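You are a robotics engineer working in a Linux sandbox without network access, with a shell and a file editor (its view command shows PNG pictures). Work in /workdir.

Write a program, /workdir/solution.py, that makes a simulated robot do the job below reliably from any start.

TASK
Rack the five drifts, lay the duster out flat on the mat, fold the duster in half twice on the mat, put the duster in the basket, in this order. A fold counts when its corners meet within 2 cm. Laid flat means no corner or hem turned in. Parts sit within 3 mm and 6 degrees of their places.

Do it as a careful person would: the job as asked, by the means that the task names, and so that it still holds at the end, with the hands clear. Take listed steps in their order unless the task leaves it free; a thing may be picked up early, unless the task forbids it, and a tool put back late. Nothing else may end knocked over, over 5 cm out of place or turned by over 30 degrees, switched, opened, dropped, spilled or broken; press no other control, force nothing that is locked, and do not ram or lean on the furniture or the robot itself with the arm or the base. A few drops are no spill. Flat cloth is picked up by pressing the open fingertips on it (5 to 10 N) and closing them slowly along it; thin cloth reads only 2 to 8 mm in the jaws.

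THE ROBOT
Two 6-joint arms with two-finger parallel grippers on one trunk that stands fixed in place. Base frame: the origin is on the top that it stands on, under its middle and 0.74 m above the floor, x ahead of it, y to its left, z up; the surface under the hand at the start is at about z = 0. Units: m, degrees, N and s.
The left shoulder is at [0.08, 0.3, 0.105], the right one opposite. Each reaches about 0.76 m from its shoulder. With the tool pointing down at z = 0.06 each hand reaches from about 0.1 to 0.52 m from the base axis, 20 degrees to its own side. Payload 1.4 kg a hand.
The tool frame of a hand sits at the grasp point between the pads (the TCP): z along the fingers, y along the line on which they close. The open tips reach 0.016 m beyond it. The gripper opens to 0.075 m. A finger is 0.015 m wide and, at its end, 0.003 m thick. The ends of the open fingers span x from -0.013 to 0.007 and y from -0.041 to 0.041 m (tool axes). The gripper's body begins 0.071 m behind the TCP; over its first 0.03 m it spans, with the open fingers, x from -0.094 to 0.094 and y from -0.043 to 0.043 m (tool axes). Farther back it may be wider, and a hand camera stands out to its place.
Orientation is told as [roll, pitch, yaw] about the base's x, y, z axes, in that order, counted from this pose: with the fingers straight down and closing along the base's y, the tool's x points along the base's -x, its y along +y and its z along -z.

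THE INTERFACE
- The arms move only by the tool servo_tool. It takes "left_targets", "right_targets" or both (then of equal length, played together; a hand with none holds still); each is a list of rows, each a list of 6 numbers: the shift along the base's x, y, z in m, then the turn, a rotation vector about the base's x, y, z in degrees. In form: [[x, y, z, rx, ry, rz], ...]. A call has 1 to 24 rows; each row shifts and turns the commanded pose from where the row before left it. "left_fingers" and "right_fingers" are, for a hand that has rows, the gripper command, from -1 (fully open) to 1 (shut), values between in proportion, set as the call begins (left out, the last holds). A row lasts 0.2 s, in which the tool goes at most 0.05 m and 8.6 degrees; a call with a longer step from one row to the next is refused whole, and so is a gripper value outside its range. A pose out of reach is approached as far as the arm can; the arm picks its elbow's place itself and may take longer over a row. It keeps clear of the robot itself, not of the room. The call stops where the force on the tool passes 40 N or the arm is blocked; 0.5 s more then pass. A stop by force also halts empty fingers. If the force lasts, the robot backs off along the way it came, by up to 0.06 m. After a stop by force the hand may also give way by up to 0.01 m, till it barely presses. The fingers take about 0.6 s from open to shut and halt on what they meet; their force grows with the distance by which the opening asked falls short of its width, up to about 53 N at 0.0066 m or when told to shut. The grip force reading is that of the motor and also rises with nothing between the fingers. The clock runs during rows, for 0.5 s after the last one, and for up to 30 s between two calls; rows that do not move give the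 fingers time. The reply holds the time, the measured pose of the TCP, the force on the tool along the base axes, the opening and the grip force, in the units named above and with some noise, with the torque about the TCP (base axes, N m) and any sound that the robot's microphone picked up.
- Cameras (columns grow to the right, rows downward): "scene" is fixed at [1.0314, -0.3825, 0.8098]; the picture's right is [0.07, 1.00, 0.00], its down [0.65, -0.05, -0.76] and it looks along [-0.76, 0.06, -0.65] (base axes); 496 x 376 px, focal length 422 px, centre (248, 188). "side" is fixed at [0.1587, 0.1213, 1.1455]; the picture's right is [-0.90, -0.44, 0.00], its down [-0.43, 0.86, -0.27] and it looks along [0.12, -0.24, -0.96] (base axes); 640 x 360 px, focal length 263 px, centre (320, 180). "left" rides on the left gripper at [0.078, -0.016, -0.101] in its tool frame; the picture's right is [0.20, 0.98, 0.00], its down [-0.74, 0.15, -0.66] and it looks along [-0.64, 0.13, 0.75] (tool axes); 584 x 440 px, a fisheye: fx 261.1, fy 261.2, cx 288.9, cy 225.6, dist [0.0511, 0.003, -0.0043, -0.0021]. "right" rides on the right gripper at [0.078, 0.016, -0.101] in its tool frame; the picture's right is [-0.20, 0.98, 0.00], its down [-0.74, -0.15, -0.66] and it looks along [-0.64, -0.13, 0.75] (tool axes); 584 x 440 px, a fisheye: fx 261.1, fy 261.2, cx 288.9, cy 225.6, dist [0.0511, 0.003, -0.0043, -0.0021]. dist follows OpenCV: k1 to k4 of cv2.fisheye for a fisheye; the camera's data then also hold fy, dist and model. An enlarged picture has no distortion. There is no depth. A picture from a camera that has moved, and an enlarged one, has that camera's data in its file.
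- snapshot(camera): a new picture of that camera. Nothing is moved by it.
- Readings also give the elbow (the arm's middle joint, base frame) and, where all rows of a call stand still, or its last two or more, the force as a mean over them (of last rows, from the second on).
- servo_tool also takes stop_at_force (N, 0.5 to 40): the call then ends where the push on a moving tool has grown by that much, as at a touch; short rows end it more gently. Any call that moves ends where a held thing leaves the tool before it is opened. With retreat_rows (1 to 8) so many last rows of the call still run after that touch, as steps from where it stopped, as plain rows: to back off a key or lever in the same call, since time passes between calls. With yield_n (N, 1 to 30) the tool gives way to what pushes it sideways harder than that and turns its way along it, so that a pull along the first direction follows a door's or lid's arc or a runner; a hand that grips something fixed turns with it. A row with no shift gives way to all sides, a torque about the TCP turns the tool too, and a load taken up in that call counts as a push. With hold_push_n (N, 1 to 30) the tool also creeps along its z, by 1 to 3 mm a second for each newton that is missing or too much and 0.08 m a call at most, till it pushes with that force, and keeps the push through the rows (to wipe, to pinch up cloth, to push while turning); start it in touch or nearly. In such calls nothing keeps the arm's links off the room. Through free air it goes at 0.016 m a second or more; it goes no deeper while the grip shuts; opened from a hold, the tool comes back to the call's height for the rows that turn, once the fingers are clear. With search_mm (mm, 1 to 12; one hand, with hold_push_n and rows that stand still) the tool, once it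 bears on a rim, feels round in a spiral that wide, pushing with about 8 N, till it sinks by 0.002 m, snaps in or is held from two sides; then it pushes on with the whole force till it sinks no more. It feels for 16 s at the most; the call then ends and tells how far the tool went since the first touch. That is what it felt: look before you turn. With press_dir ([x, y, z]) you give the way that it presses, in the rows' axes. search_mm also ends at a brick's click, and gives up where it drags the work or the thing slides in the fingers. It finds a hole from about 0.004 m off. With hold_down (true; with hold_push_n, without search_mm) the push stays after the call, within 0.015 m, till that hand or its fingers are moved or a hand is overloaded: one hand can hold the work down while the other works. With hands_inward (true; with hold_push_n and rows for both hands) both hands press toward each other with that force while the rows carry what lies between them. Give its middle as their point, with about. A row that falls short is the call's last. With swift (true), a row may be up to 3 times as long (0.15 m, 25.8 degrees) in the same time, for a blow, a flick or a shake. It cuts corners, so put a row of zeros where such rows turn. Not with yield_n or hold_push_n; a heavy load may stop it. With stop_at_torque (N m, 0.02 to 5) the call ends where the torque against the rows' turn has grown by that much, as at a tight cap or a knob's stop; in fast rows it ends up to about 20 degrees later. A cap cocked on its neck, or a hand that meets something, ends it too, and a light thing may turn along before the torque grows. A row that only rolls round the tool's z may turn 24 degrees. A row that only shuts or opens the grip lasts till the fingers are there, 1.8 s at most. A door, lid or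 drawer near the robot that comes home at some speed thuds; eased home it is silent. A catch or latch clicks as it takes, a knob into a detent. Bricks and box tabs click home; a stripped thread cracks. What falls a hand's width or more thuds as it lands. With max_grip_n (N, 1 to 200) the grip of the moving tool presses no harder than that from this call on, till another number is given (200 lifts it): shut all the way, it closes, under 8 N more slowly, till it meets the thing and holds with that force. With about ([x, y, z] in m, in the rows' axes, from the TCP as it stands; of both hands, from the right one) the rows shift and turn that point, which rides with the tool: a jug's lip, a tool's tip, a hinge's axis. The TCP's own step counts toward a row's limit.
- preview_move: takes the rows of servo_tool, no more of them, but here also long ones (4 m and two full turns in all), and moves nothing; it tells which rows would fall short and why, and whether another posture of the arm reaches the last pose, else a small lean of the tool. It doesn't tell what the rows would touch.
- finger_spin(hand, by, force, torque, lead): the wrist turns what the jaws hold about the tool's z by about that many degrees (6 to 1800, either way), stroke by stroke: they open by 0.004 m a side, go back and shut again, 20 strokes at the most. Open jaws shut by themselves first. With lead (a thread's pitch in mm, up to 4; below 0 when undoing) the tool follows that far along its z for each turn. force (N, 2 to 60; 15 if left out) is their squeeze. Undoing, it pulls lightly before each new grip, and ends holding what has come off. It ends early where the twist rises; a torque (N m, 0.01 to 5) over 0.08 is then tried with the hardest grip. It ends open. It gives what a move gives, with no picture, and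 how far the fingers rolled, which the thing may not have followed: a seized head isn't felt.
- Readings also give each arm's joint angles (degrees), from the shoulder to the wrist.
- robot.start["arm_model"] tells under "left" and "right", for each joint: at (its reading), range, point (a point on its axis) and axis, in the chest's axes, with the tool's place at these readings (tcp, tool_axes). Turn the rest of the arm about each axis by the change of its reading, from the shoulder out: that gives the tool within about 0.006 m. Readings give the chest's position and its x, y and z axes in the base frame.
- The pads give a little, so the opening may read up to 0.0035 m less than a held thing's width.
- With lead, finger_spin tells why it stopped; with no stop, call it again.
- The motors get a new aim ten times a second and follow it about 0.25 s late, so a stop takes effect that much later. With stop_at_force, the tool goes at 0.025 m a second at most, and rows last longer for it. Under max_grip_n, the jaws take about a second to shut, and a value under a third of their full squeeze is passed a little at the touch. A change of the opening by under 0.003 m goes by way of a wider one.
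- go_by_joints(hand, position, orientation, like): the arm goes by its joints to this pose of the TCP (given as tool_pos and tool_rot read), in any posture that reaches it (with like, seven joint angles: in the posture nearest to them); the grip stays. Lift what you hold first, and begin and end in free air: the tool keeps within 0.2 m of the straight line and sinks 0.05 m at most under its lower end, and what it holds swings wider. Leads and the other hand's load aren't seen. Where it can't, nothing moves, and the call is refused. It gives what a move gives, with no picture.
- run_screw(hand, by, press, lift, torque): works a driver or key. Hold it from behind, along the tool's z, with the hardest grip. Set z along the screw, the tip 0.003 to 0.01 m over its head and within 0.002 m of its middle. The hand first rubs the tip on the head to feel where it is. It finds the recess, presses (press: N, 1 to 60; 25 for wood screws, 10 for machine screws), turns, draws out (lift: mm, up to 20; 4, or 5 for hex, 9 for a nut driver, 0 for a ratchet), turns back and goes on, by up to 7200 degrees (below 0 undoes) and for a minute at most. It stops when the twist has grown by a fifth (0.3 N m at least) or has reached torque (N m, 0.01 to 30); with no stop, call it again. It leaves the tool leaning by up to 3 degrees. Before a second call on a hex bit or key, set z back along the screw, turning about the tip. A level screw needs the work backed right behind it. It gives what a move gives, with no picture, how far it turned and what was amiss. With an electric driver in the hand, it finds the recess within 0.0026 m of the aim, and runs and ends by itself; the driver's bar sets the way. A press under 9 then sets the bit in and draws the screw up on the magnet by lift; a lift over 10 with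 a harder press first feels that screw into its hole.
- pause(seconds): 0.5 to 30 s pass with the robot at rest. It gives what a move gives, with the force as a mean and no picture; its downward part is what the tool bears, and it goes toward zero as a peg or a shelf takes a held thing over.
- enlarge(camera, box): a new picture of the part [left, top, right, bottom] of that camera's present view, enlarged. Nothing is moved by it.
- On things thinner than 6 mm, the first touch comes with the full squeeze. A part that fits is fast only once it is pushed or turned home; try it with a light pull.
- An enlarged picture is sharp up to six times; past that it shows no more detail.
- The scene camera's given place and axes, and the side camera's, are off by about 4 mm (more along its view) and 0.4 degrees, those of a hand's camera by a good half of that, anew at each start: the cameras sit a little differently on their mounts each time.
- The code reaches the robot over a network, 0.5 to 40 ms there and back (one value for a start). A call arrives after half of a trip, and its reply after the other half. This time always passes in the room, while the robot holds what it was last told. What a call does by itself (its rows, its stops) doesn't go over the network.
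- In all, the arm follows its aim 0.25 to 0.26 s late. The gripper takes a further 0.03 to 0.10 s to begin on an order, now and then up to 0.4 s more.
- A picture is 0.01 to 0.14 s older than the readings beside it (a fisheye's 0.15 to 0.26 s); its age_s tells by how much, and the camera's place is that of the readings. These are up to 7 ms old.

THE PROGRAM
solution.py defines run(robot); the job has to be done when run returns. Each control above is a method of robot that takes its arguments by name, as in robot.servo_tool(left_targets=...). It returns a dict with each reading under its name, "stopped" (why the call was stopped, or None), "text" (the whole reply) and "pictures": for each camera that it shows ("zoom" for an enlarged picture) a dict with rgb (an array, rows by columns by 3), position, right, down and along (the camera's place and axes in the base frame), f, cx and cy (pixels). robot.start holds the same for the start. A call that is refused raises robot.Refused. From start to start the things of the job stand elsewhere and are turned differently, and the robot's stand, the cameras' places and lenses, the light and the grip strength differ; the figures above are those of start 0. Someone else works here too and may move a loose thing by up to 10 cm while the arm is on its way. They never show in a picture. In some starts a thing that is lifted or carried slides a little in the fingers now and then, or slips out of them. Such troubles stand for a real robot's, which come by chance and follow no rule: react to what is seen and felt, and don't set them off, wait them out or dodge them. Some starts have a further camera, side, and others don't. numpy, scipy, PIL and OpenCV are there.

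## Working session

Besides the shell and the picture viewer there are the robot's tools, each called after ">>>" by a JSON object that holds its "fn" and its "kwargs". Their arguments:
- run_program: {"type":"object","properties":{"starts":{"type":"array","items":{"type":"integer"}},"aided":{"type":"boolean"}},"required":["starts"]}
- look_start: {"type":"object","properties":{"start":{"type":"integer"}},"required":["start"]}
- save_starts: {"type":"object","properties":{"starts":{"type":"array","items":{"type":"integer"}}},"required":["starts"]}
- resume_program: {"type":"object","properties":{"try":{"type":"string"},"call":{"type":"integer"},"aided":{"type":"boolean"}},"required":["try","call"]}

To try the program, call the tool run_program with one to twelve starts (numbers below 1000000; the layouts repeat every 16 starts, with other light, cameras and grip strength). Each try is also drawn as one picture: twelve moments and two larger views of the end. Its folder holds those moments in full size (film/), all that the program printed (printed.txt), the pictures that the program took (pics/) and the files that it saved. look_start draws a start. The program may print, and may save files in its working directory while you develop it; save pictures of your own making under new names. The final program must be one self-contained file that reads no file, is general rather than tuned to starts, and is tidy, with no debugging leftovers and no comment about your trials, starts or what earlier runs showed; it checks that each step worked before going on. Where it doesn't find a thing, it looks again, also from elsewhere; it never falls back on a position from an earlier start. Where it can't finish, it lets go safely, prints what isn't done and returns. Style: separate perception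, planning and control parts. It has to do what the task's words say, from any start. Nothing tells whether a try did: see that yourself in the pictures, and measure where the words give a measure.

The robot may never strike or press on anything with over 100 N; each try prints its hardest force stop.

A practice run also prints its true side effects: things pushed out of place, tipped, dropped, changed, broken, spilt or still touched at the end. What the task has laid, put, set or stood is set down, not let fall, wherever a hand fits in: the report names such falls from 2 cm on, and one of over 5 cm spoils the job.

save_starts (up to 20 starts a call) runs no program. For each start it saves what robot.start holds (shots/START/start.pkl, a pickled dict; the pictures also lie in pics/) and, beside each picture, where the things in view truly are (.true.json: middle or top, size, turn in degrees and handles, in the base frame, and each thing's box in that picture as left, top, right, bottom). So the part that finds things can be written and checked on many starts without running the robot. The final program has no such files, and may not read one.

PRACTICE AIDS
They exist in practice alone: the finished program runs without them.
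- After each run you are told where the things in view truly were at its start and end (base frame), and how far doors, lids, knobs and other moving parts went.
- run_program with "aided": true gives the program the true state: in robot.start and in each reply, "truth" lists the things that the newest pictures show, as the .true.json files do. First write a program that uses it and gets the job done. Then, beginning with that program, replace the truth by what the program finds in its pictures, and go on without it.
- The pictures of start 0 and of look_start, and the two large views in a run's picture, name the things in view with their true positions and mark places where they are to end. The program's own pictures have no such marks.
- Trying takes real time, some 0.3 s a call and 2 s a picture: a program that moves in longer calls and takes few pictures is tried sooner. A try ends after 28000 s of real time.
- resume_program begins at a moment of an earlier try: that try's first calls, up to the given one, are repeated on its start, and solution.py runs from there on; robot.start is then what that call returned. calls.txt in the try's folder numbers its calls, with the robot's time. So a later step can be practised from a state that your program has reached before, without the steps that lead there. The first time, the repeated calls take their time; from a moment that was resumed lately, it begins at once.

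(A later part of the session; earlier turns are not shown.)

View /workdir/my/m.png

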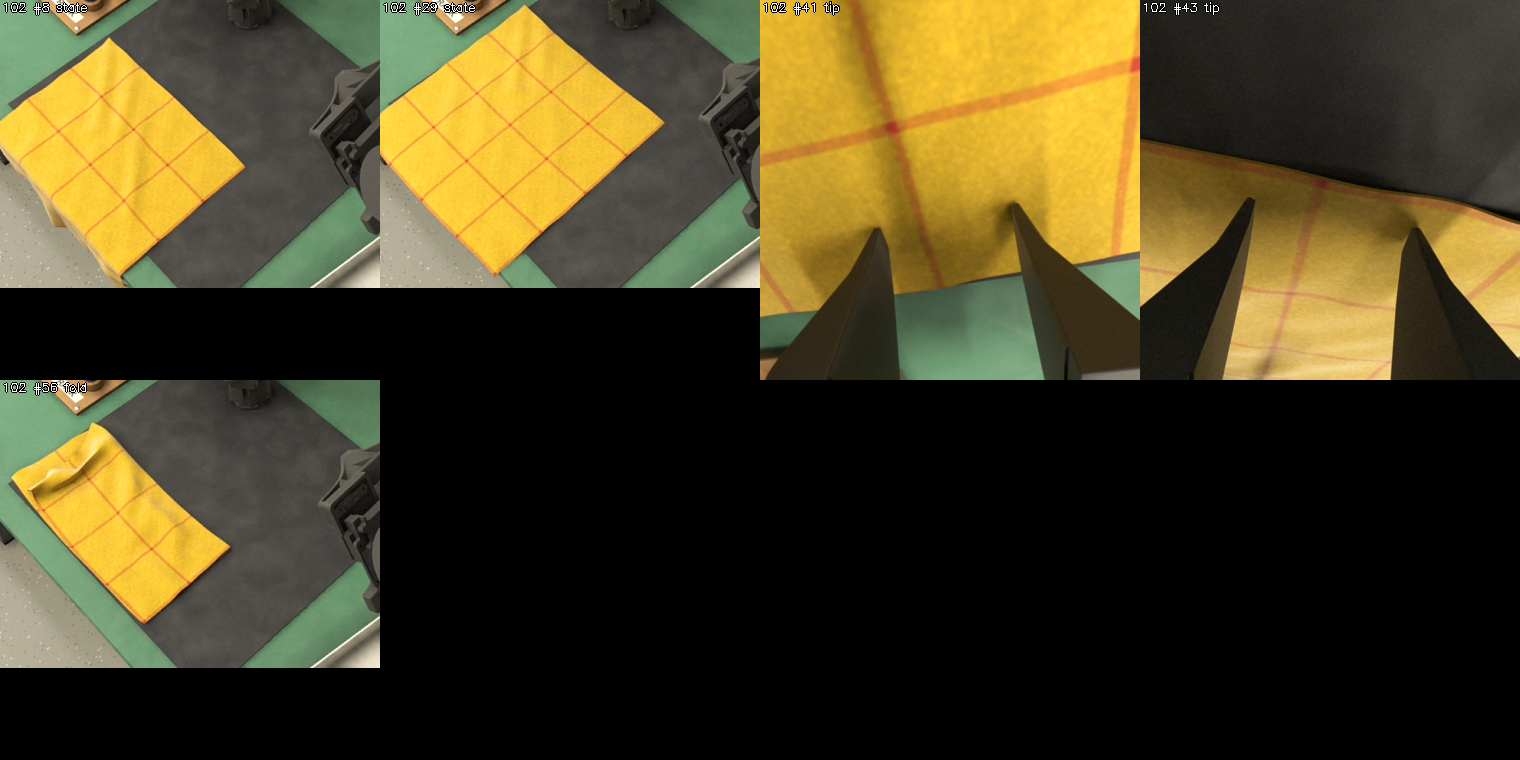

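```bash
cd /workdir && ls && wc -l src/*.py exp/*.py
```

```text
__pycache__
dev.py
drags.py
exp
fake.py
lint.py
mk
mont.py
my
pics
runs
seq.py
shots
show
solution.py
src
start0
sub.py
   239 src/10_geometry.py
   154 src/20_views.py
   240 src/30_mat.py
   202 src/40_drifts.py
   216 src/45_duster.py
   128 src/60_paths.py
   105 src/62_drift_plans.py
   278 src/64_cloth_plans.py
   186 src/70_control.py
   163 src/80_racking.py
   247 src/82_duster.py
    21 src/90_run.py
    66 exp/c1.py
    79 exp/c2.py
    47 exp/d1.py
    42 exp/devlib.py
    37 exp/e1.py
     5 exp/e10.py
     8 exp/e11.py
    20 exp/e12.py
    22 exp/e2.py
    33 exp/e3.py
    21 exp/e4.py
    33 exp/e5.py
    21 exp/e6.py
    20 exp/e7.py
    22 exp/e8.py
    59 exp/e9.py
     7 exp/f1.py
     9 exp/f2.py
    20 exp/g0.py
     7 exp/g1.py
    51 exp/h0.py
     7 exp/h1.py
    14 exp/h2.py
    28 exp/h3.py
    11 exp/h4.py
    39 exp/h5.py
    17 exp/h6.py
    55 exp/k0.py
     9 exp/k1.py
   169 exp/lib0.py
    11 exp/m0.py
     1 exp/m1.py
     2 exp/n1.py
     4 exp/n2.py
    28 exp/r0.py
     2 exp/r1.py
  3205 total
```

```bash
cd /workdir && cat src/82_duster.py
```

```text
# ======================================================================================
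# The job: the duster
# ======================================================================================

PINCH_PUSH = {"hold_push_n": 8, "press_dir": [0, 0, -1]}
STROKE_PUSH = {"hold_push_n": 6, "press_dir": [0, 0, -1]}
STROKE_STOOP = 1.5
CARRY = 0.14
MOST_ATTEMPTS, MOST_MOVES = 8, 24


class Dusting:
    """Lays the duster flat on the mat, folds it twice and puts it in the basket."""

    def __init__(self, rig, mat, rack):
        self.rig, self.mat, self.rack = rig, mat, rack
        self.random = np.random.default_rng(0)
        self.views, self.basket = [], None
        self.holding = set()

    def run(self):
        for _ in range(MOST_ATTEMPTS):
            try:
                self.stow(self.fold_again(self.fold(self.flatten())))
                return
            except Mishap as mishap:
                print(f"The duster: {mishap}.")
                self.free_hands()
        raise GiveUp("the duster would not stay folded")

    # ---------------------------------------------------------------- looking

    def glance(self, reach=0.25):
        """The duster's outline as the cameras show it from where they are, or None."""
        middle = at_height(self.mat.frame.centre + [0.04, reach - 0.25], 0.0)
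        self.views = [self.rig.look_closer(camera, middle, reach) for camera in self.rig.fixed] + list(map(self.rig.look, HANDS))
        return find_duster(self.views, self.mat, self.rack)

    def survey(self):
        """Finds the basket and the duster's outline, with both hands out of the way."""
        rig = self.rig
        for left, right, reach in ((lookout(LEFT, self.mat), lookout(RIGHT, self.mat), 0.25),
                                   (overlooking(LEFT, 20), overlooking(RIGHT, 35), 0.42),
                                   (lookout(LEFT, self.mat), overlooking(RIGHT, -30), 0.42)):
            any(rig.travel({LEFT: left, RIGHT: right}, opening=JAW_SPAN) for _ in range(3))
            outline = self.glance(reach)
            self.basket = find_basket(self.views + list(map(rig.look, rig.fixed)), self.mat)
            if self.basket and outline and outline.tips and (reach > 0.25 or self.mat.beyond(outline.middle) < 0):
                return outline
        raise GiveUp("the duster was not found" if self.basket else "the basket was not found")

    def check_unmoved(self, outline):
        view = self.rig.look_closer(next(iter(self.rig.fixed)), at_height(outline.middle, 0.0), 0.28)
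        need(not has_moved(self.views[0], view, self.mat), "it is not where it was")

    # ---------------------------------------------------------------- handling

    def holds(self, hand):
        return 0.0004 < self.rig.opening(hand) < 0.02

    def hover_over(self, poses, opening):
        need(self.rig.travel({hand: within_reach(hand, pose.moved(0.045 * UP)) for hand, pose in poses.items()}, opening), "the way was blocked")
        for hand in poses:
            self.rig.look(hand)

    def touch_down(self, poses, opening=None):
        self.rig.line(shifted(poses, 0.015 * UP), opening=opening)
        self.rig.settle(shifted(poses, 0.013 * UP), within=0.003, tries=2)
        need(self.rig.line(shifted(poses, -0.004 * UP), speed=CREEP, free=False), "the hand did not get down to it")

    def shut_on_cloth(self, hands):
        """Presses the open fingertips down and shuts them along the cloth."""
        self.rig.hold(hands, rows=5, **PINCH_PUSH)
        self.rig.hold(hands, rows=6, opening=0.0, **PINCH_PUSH)
        self.holding.update(hands)
        self.lift(hands, 0.025, opening=0.0)

    def lift(self, hands, height, opening=None):
        goals = {hand: self.rig.pose(hand).moved(height * UP) for hand in hands}
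        self.rig.line(goals, opening=opening)
        self.rig.settle(goals, within=0.012, tries=2)

    def pinch(self, grips, outline):
        """Takes hold of the cloth; a hand that misses tries once more, a little farther in."""
        self.hover_over({hand: grip.pose for hand, grip in grips.items()}, JAW_SPAN)
        self.check_unmoved(outline)
        for deeper in (0.0, 0.007):
            poses = {hand: grip.pose.moved(at_height(deeper * grip.tip.inward, 0.0)) for hand, grip in grips.items()}
            self.touch_down(poses, {hand: grips[hand].opening + deeper for hand in poses})
            self.shut_on_cloth(poses)
            grips = {hand: grip for hand, grip in grips.items() if not self.holds(hand)}
            if not grips:
                return
        raise Mishap("the fingers missed it")

    def carry(self, *stretches):
        for stations in stretches:
            need(self.rig.line(*stations, speed=CARRY, opening=0.0), "the move was cut short")
            need(all(map(self.holds, self.holding)), "it slipped out of the fingers")

    def release(self, hands):
        """Opens the fingers just above the cloth and draws them back."""
        rig = self.rig
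        poses = {hand: rig.pose(hand) for hand in hands}
        rig.hold(poses, rows=2, opening={hand: min(0.05, 0.016 / (abs(pose.axes[2, 1]) + 1e-3)) for hand, pose in poses.items()})
        back = {hand: pose.moved(0.01 * UP - 0.025 * pose.axes[:, 2]) for hand, pose in poses.items()}
        rig.line(back, shifted(back, 0.03 * UP), speed=2 * CREEP)
        self.holding -= set(poses)

    def free_hands(self):
        """Lowers whatever the hands still hold onto the mat and opens them."""
        rig = self.rig
        self.holding = set(filter(self.holds, self.holding))
        tips = {hand: rig.pose(hand).at(TIP) for hand in self.holding}
        if not tips:
            return
        middle = np.mean(list(tips.values()), axis=0)
        if middle[2] > 0.07 or middle[0] > self.mat.table_rim - 0.05:
            for hand in set(HANDS) - self.holding:
                rig.travel({hand: lookout(hand, self.mat)}, opening=JAW_SPAN)
            above = shifted({hand: rig.pose(hand) for hand in tips}, max(0.12 - middle[2], 0.0) * UP)
            rig.line(above, shifted(above, at_height(flat_place(self.mat) + [0.03, 0.03] - middle[:2], 0.0)))
        for z, speed in ((0.05, SLOW), (0.025, CREEP)):
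            rig.line({hand: set_lower(hand, rig.pose(hand), z) for hand in tips}, speed=speed)
        self.release(tips)

    def stroke(self, starts, ends):
        """Presses shut fingertips on the cloth and draws it along the mat, each hand from its start to its end.

        The soft wrists lag behind; they catch up as the fingers are slowly taken off.
        """
        rig, poses = self.rig, pressing({hand: at_height(start, CLOTH_LEVEL) for hand, start in starts.items()})
        self.hover_over(poses, 0.01)
        self.touch_down(poses)
        rig.hold(poses, rows=6, **STROKE_PUSH)
        goals = pressing({hand: rig.pose(hand).at(TIP) + at_height(ends[hand] - starts[hand], 0.0) for hand in poses})
        paths = steered({hand: straight(hand, rig.pose(hand), goal, count=10) for hand, goal in goals.items()}, rig.poses())
        if rig.move({hand: [stooping(hand, pose, STROKE_STOOP) for pose in path] for hand, path in paths.items()}, 2 * CREEP, free=False, onward=True):
            rig.move({hand: [stooping(hand, path[-1], sign * STROKE_STOOP) for sign in (1, -1)] for hand, path in paths.items()},
                     CREEP / 6, free=False, onward=True)
        self.lift(poses, 0.05)

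    def gather(self, neck, back):
        """Shuts the right hand round all the corners that lie at a neck, and round those that it holds already.

        To see that none is left, it lifts them and draws them back towards this bearing. Returns the neck that it took.
        """
        rig = self.rig
        for _ in range(3):
            poses = {RIGHT: at_neck(neck)}
            if RIGHT in self.holding:
                rig.line(shifted(poses, 0.04 * UP), shifted(poses, 0.018 * UP))
                rig.look(RIGHT)
                rig.settle(shifted(poses, 0.015 * UP), within=0.003, tries=2)
            self.touch_down(poses, JAW_SPAN)
            self.shut_on_cloth(poses)
            need(self.holds(RIGHT), "the fingers missed its corners")
            self.carry([shifted(poses, at_height(0.055 * heading(back), 0.06))])
            outline = self.glance()
            if not cloth_left_at(neck, self.views):
                return neck
            neck = need(outline, "it was lost from sight").neck(neck.yaw)
        raise Mishap("a corner would not come along")

    # ---------------------------------------------------------------- the steps

    def let_hang(self):
        """Lets the held hem fall open over the table's rim, provided that enough lies on the table to bear it."""
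        self.release([RIGHT])
        self.rig.travel({RIGHT: lookout(RIGHT, self.mat)}, opening=JAW_SPAN)
        outline = self.glance()
        need(outline and outline.area > 0.45, "too little of it lies on the table")
        self.release([LEFT])

    def flatten(self):
        """Moves the duster until it lies flat on the mat. Returns its outline."""
        history, passed_over = ["start"], np.full(2, np.inf)
        for _ in range(MOST_MOVES):
            outline = self.survey()
            if is_spread(outline) and self.mat.beyond(outline.rim).max() < 0.02:
                return outline
            try:
                move = (next_laying(outline, history, self.mat)
                        or drawing_out(tip_to_draw(outline, passed_over, self.mat, self.basket, self.random), self.mat))
                history.append(move.kind)
                passed_over = move.grips[min(move.grips)].spot
                self.pinch(move.grips, outline)
                self.carry(*move.stretches)
                passed_over = self.rig.pose(min(move.grips)).at(TIP)[:2]
                if passed_over[0] > self.mat.table_rim:
                    self.let_hang()
                else:
                    self.release(move.grips)
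            except Mishap as mishap:
                print(f"The duster: {mishap}.")
                self.free_hands()
        raise GiveUp("the duster would not lie flat")

    def fold(self, flat):
        """Folds the flat duster in half and draws the upper corners onto the lower ones. Returns the outline."""
        move = need(first_fold(flat, self.mat), "its middle was not found")
        self.pinch(move.grips, flat)
        self.carry(*move.stretches)
        self.release(HANDS)
        for _ in range(5):
            outline = self.survey()
            ends = need(open_corners(outline), "the first fold is out of shape")
            corner, shift = max(ends, key=lambda end: length(end[1]) - 0.2 * end[1] @ end[0].inward)
            if length(shift) < 0.01:
                return outline
            self.stroke({RIGHT: corner.deeper(0.04).point}, {RIGHT: corner.deeper(0.04).point + 0.8 * shift})
        raise Mishap("the first fold is not true")

    def fold_again(self, halved):
        """Hangs the halved duster by one end, trails the other one and brings the two together. Returns the outline."""
        rig, neck = self.rig, halved.neck(45.0)
        aside = {LEFT: making_way(rig.pose(LEFT).at(TIP), at_neck(neck), self.basket)}
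        self.carry([aside])
        rig.settle(aside, within=0.004)
        self.hover_over({RIGHT: at_neck(neck)}, JAW_SPAN)
        self.gather(need(self.glance(), "it was lost from sight").neck(45.0), -90.0)
        left, right = (rig.pose(hand).at(TIP)[:2] for hand in HANDS)
        span = length(left - neck.centre) - 0.006
        self.carry(*trailing_end(left, right, span, self.mat))
        neck = need(self.glance(), "it was lost from sight").neck(TRAIL_BEARING + 135)
        self.carry(doubling_back(neck, span))
        self.release([LEFT])
        rig.travel({LEFT: lookout(LEFT, self.mat)}, opening=JAW_SPAN)
        place = {RIGHT: at_neck(self.gather(neck, neck.yaw + 180))}
        self.carry([shifted(place, 0.03 * UP), shifted(place, 0.01 * UP)])
        self.release([RIGHT])
        outline = self.survey()
        need(is_quartered(outline), "the second fold is not true")
        return outline

    def stow(self, quartered):
        """Takes the folded duster by its four corners and lays it in the basket."""
        neck = quartered.neck(TRAIL_BEARING + 135)
        self.hover_over({RIGHT: at_neck(neck)}, JAW_SPAN)
        neck = self.gather(neck, neck.yaw + 180)
        self.rig.travel({LEFT: overlooking(LEFT, 20)})
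        self.carry(stowing(neck, self.basket))
        self.release([RIGHT])
        outline = self.survey()
        need(is_quartered(outline) and self.basket.beyond(outline.rim).max() < 0, "it does not lie folded in the basket")
```

```bash
cd /workdir && cat src/64_cloth_plans.py
```

```text
# ======================================================================================
# Planning: how to hold and lay the duster
# ======================================================================================

LOOKOUT = {RIGHT: [-47, -40, 112, 79, 74, 105], LEFT: [43, 0, 70, 65, 57, 58]}
STROKE_YAW = {RIGHT: 30.0, LEFT: -10.0}
RELEASE_HEIGHT = 0.012
# For the point midway between the hands: x and y from the flat duster's place, z, and the fingers' forward lean.
COURSES = {
    "diagonal": [(0.176, 0.0, 0.245, 0), (0.146, 0.0, 0.2, 0), (0.066, 0.0, 0.15, 0), (-0.054, 0.0, 0.05, 0), (-0.104, 0.0, RELEASE_HEIGHT, 0)],
    "edge": [(-0.07, -0.005, 0.31, 0), (-0.05, -0.005, 0.28, 0), (0.055, 0.0, 0.21, 0), (0.185, 0.015, 0.07, 0), (0.226, 0.02, 0.03, 0)],
    "hem": [(-0.045, -0.005, 0.28, 0), (-0.025, -0.005, 0.255, 0), (0.07, 0.0, 0.19, 0), (0.185, 0.015, 0.07, 0), (0.218, 0.02, 0.03, 0)],
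    "fold": [(0.18, 0.0, 0.15, 0), (0.165, 0.0, 0.125, 10), (0.1, 0.0, 0.09, 20), (0.02, 0.0, 0.04, 30), (-0.005, 0.0, RELEASE_HEIGHT, 30)],
}
TRAIL_START, TRAIL_BEARING = np.array([0.21, 0.05]), -155.0


def lookout(hand, mat):
    """A pose from which the hand's camera overlooks the mat."""
    aside = mat.frame.centre[1] - FOOT[RIGHT][1] + 0.02 if hand == LEFT else 0.0
    return tool_pose(hand, LOOKOUT[hand]).moved(np.array([0.0, aside, 0.0]))


def flat_place(mat):
    """Where the duster is to lie flat: at the mat's far edge, ahead of the right arm's foot."""
    play = (mat.size - DUSTER_SIDE) / 2 - [0.0, 0.002]
    return np.clip(FOOT[RIGHT] + [1.0, 0.02], mat.frame.centre - play, mat.frame.centre + play)


class Grip(NamedTuple):
    """How a hand pinches the cloth at a tip of its outline."""
    tip: Tip
    pose: Pose
    opening: float
    cost: float

    @property
    def yaw(self):
        return bearing(self.pose.axes[:, 1]) - 90

    @property
    def spot(self):
        return self.pose.at(TIP)[:2]


def grip_at(hand, tip, other, aim):
    """The best pinch at a tip: where the arm can, and always at a straight side, the jaws close along the rim.

    `other` is the other hand's pose; `aim` is the yaw that suits the move to come.
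    """
    off, lean, _ = box_points(range(0, 360, 10 if tip.cover < 0.5 else 180), range(-20, 41, 5), (0,)).T
    yaw, askew = bearing(tip.inward) + off, np.abs(wrap(off, 180)) / 90
    spots = tip.point + column(0.022 + 0.009 * askew) * tip.inward
    options = Pose.placing(TIP, at_height(spots, CLOTH_LEVEL + 0.0001 * np.abs(lean)), attitude(yaw, lean))
    cost = (30 * (hardship(hand, options) + hardship(hand, options.moved(0.03 * UP)) + crowding({hand: options, OTHER[hand]: other}))
            + 70 * askew + 0.7 * np.abs(lean) + 0.1 * sideways(hand, options) + 0.3 * np.abs(wrap(yaw - aim)))
    best = cost.argmin()
    return Grip(tip, options.item(best), 0.055 + 0.017 * askew[best], cost[best])


def grips_at(tips, mat, aims):
    """The best pinches of both hands at once, each at its tip."""
    pairs = []
    for first, second in (HANDS, HANDS[::-1]):
        grip = grip_at(first, tips[first], lookout(second, mat).moved(UP), aims[first])
        pairs.append({first: grip, second: grip_at(second, tips[second], grip.pose, aims[second])})
    return min(pairs, key=cost_of)


def cost_of(grips):
    return sum(grip.cost for grip in grips.values())


def holding_at(hand, xy, z, yaw, lean=0.0, towards=0.0):
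    return holding_pose(hand, at_height(xy, z), leaning(lean, towards) @ attitude(yaw))


def set_lower(hand, pose, z):
    """The pose that has the fingertips no higher than z, and the hand upright enough to keep off the table."""
    lean = np.degrees(np.arccos(np.clip(-pose.axes[2, 2], -1, 1)))
    return holding_pose(hand, np.minimum(pose.at(TIP), [np.inf, np.inf, z]), leaning(min(30 - lean, 0), bearing(pose.axes[:, 2])) @ pose.axes)


class Move(NamedTuple):
    """A way to move the duster: pinches, then stretches of stations, each a pose for every hand that holds."""
    kind: str
    grips: dict
    stretches: list


def tip_to_draw(outline, passed_over, mat, basket, random):
    """The tip that is most likely a corner and can be pinched, unless it is near the point to be passed over."""
    def doubt(tip):
        hindered = (max(0.16 - length(tip.point - FOOT[RIGHT]), 0.0) + max(tip.point[0] - mat.table_rim + 0.03, 0.0)
                    + max(0.045 - abs(basket.beyond(tip.point + 0.022 * tip.inward)), 0.0))
        return (tip.cover - 0.5 * length(tip.point - outline.middle) + 0.02 * random.normal()
                + 0.3 * (length(tip.point - passed_over) < 0.08) + 10 * hindered)

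    return min([*outline.tips, Tip(outline.middle, unit(FOOT[RIGHT] - outline.middle))], key=doubt)


def drawing_out(tip, mat):
    """The move that hangs the duster from one tip and trails it across the mat, which draws out the opposite corner."""
    start, end = mat.frame.centre + [0.15, -0.33], mat.frame.centre + [0.01, 0.17]
    yaw = max(bearing(start - end), arm_bearing(RIGHT, end) - 100)
    grip = grip_at(RIGHT, tip, lookout(LEFT, mat), bearing(tip.inward))
    above = (grip.spot + mat.frame.centre + [0.15, -0.1]) / 2
    up = [(above, 0.25, (wrap(grip.yaw) + yaw) / 2), (start + [0.0, 0.1], 0.42, yaw), (start, 0.45, yaw)]
    down = [(start + share * (end - start), z, yaw) for share, z in ((0.08, 0.37), (0.45, 0.16), (0.85, 0.04), (1.0, RELEASE_HEIGHT))]
    return Move("tip", {RIGHT: grip}, [[{RIGHT: holding_at(RIGHT, *station)} for station in way] for way in (up, down)])


def swivel_for(left, right):
    """The turn that brings two points side by side before the robot."""
    return wrap(90 - bearing(left - right))


def laying(kind, grips, span, place):
    """The move that hangs the duster between both hands and trails it onto the mat along the course of its kind."""
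    left, right = grips[LEFT].spot, grips[RIGHT].spot
    swivel, middle, apart = swivel_for(left, right), (left + right) / 2, length(left - right)

    def station(centre, z, lean=0.0, share=1.0):
        half = heading(90 - (1 - share) * swivel) * min(span, apart + share * (span - apart)) / 2
        return {hand: holding_at(hand, centre - MIRROR[hand] * half, z, grip.yaw + share * swivel, lean) for hand, grip in grips.items()}

    top, *rest = np.array(COURSES[kind]) + np.append(place, [0, 0])
    up = [station(middle + share * (top[:2] - middle), rise * top[2], 0.0, share) for share, rise in ((0.2, 0.45), (0.6, 0.85), (1.0, 1.0))]
    return Move(kind, grips, [up, [station(point[:2], *point[2:]) for point in rest]])


def best_grips(pairs, mat):
    """The best pinches at one of these pairs of tips, each given as left, right and an extra cost; or None."""
    options = []
    for left, right, extra in pairs:
        swivel = swivel_for(left.point, right.point)
        if abs(swivel) < 70 and max(left.point[0], right.point[0]) < mat.table_rim - 0.01:
            grips = grips_at({LEFT: left, RIGHT: right}, mat, {LEFT: -60 - swivel, RIGHT: -30 - swivel})
            if cost_of(grips) < 250:
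                options.append((cost_of(grips) + extra, grips))
    return min(options, key=lambda option: option[0], default=(0, None))[1]


def span_of(grips):
    return length(grips[LEFT].spot - grips[RIGHT].spot)


def laying_by_diagonal(outline, mat):
    """The move that lays the duster as a triangle, held by two opposite corners, or None."""
    grips = best_grips([(left, right, 0) for left, right in itertools.permutations(outline.tips, 2)
                        if length(left.point - right.point) > 0.365 and max(left.cover, right.cover) < 0.36], mat)
    return grips and laying("diagonal", grips, min(span_of(grips) + 0.015, 0.385), mat.frame.centre + [0.053, 0.012])


def laying_by_edge(outline, mat):
    """The move that opens a triangle, held by one of its ends and by the upper layer at its apex, or None."""
    apex, pairs = outline.tip_towards(0), []
    crossing = outline.corner_crossing(apex.point, bearing(-apex.inward))
    for end in outline.tips if crossing else []:
        bend, misfit = outline.bend_between(apex, end), length(apex.point - end.point) - DUSTER_SIDE
        if -0.07 < misfit < 0.025 and end.cover < 0.36 and bend < 0.03:
            pair = crossing.corner.deeper(0.017), end
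            pairs.append((*sorted(pair, key=lambda tip: -tip.point[1]), 4000 * bend + 2000 * abs(misfit)))
    grips = best_grips(pairs, mat)
    return grips and laying("edge", grips, min(span_of(grips) + 0.003, 0.265), flat_place(mat))


def laying_by_hem(outline, mat):
    """The move that lays an open duster anew, held at both sides just behind its far hem, or None."""
    left, right = outline.tip_towards(45).point, outline.tip_towards(-45).point
    along = unit(left - right)

    def side_tip(corner, inward):
        behind = corner + (0.04 + max(corner[0] - mat.table_rim + 0.04, 0.0)) * across(along)
        return Tip(outline.nearest_inside(behind, 0.02) - 0.02 * inward, inward)

    grips = best_grips([(side_tip(left, -along), side_tip(right, along), 0)], mat) if 0.22 < length(left - right) < 0.34 else None
    return grips and laying("hem", grips, min(span_of(grips) + 0.003, 0.27), flat_place(mat))


def next_laying(outline, history, mat):
    """The move with both hands that opens the duster further after moves of these kinds, or None."""
    if outline.area > 0.6 and history[-7:].count("hem") < 3:
        return laying_by_hem(outline, mat)
    if history[-1] == "diagonal":
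        return laying_by_edge(outline, mat)
    return laying_by_diagonal(outline, mat)


def pressing(spots):
    """The poses in which these hands press their shut fingertips on the cloth, each at its spot."""
    return {hand: holding_pose(hand, spot, attitude(STROKE_YAW[hand])) for hand, spot in spots.items()}


def drawing_back(outline, mat, short):
    """Where the hands press on a duster that lies too far out, and where they draw it: to its place, or `short` of it.

    They keep away from a corner that is turned in, and draw the hem taut between them.
    """
    frame = Frame(outline.middle, outline.yaw())
    low, high = np.percentile(frame.to_local(outline.rim), [5, 95], axis=0)
    frame.centre = frame.to_base([low[0] + DUSTER_SIDE / 2, (low[1] + high[1]) / 2])
    starts, ends = {}, {}
    for hand in HANDS:
        side = np.array([0.0, -MIRROR[hand]])
        missing = length(outline.rim - frame.to_base(DUSTER_SIDE / 2 * (side - [1.0, 0.0]))).min()
        starts[hand] = outline.nearest_inside(frame.to_base([-0.112, 0.0] + np.clip(0.145 - 1.5 * missing, 0.07, 0.125) * side), 0.028)
        ends[hand] = flat_place(mat) + frame.to_local(starts[hand]) + [short, 0.0] + 0.008 * side
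    return starts, ends


def first_fold(outline, mat):
    """The move that lifts a flat duster by the middles of two sides and lays the hanging halves on each other, or None.

    The upper half comes out a little short, so that it can be drawn out to the lower one's corners.
    """
    frame, tips = Frame(outline.middle, outline.yaw()), {}
    for hand in HANDS:
        crossing = outline.crossing_near(frame.to_base([0.0, -MIRROR[hand] * CHECK]), frame.yaw)
        if crossing is None:
            return None
        start, outward = crossing.point + 0.005 * crossing.ways[0], -MIRROR[hand] * crossing.ways[1]
        tips[hand] = Tip(start + outline.extent(start, outward) * outward, -outward).deeper(0.01)
    grips = grips_at(tips, mat, {LEFT: -90, RIGHT: -90})
    return laying("fold", grips, span_of(grips), flat_place(mat))


def rim_balls(basket):
    return np.insert(at_height(rectangle_rim(basket.frame, basket.size, 12)[0], basket.top - 0.01), 3, 0.015, axis=1)


def at_neck(neck):
    """The pose in which the right hand's fingertips stand on the mat at both sides of a neck."""
    return within_reach(RIGHT, Pose.placing(TIP, at_height(neck.centre, CLOTH_LEVEL), attitude(neck.yaw)))


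def making_way(xy, right, basket):
    """The pose in which the left hand goes on holding the crease at xy and leaves most room for the right hand."""
    lean, towards, yaw = box_points(range(35, 61, 5), range(-70, 1, 10), range(-120, -89, 10)).T
    options = Pose.placing(TIP, at_height(xy, 0.022), leaning(lean, towards) @ attitude(yaw, 0 * yaw))
    cost = (awkwardness(LEFT, options, 0.0, rim_balls(basket)) + 0.5 * (lean - yaw)
            - 5000 * np.minimum(gap_between_arms({LEFT: options, RIGHT: right}), ARM_SPARE + 0.006))
    return options.item(cost.argmin())


def holding_end(right, apart, z):
    """The station in which the hands hold the end of the halved duster, with the left one at `apart` from the right one."""
    towards = bearing(-apart)
    return {LEFT: holding_at(LEFT, right + apart, z, towards - 90, 35, towards),
            RIGHT: holding_at(RIGHT, right, z, towards + 50, 15, towards + 180)}


def trailing_end(left, right, span, mat):
    """Stretches that hang the halved duster by the end held at these points, and trail its other end over the mat."""
    start, swivel = flat_place(mat) + TRAIL_START, wrap(TRAIL_BEARING - 90 - bearing(left - right))

    def station(xy, z, share=1.0):
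        return holding_end(xy, span * heading(TRAIL_BEARING - 90 - (1 - share) * swivel), z)

    return [[station(right + way * (start - right), z, share) for way, z, share in ((0.2, 0.14, 0.4), (0.6, 0.27, 0.8), (1, 0.305, 1))],
            [station(start + way * heading(TRAIL_BEARING), z) for way, z in ((0.015, 0.27), (0.135, 0.2), (0.275, 0.14))]]


def doubling_back(neck, span):
    """Stations that bring the held end back over the trailed end, whose open corner has this neck."""
    apart = span * heading(TRAIL_BEARING - 84)
    return [holding_end(neck.centre + way * heading(TRAIL_BEARING), apart, z) for way, z in ((0.125, 0.125), (0.055, 0.09), (0.012, 0.04), (0.008, 0.022))]


def stowing(neck, basket):
    """Stations that draw the folded duster, held at this neck, over the basket's rim and along a diagonal of it."""
    outward = 115 + wrap(basket.frame.yaw + 45 - 115, 90)
    along = [(-0.2, 0.11), (-0.1, 0.11), (0.0, 0.085), (0.07, 0.05), (0.088, 0.022)]
    first = neck.centre + 0.07 * heading(neck.yaw + 45)
    return ([{RIGHT: holding_at(RIGHT, first, 0.08, neck.yaw + 40)}]
            + [{RIGHT: holding_at(RIGHT, basket.frame.centre + way * heading(outward), z, outward)} for way, z in along])
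```

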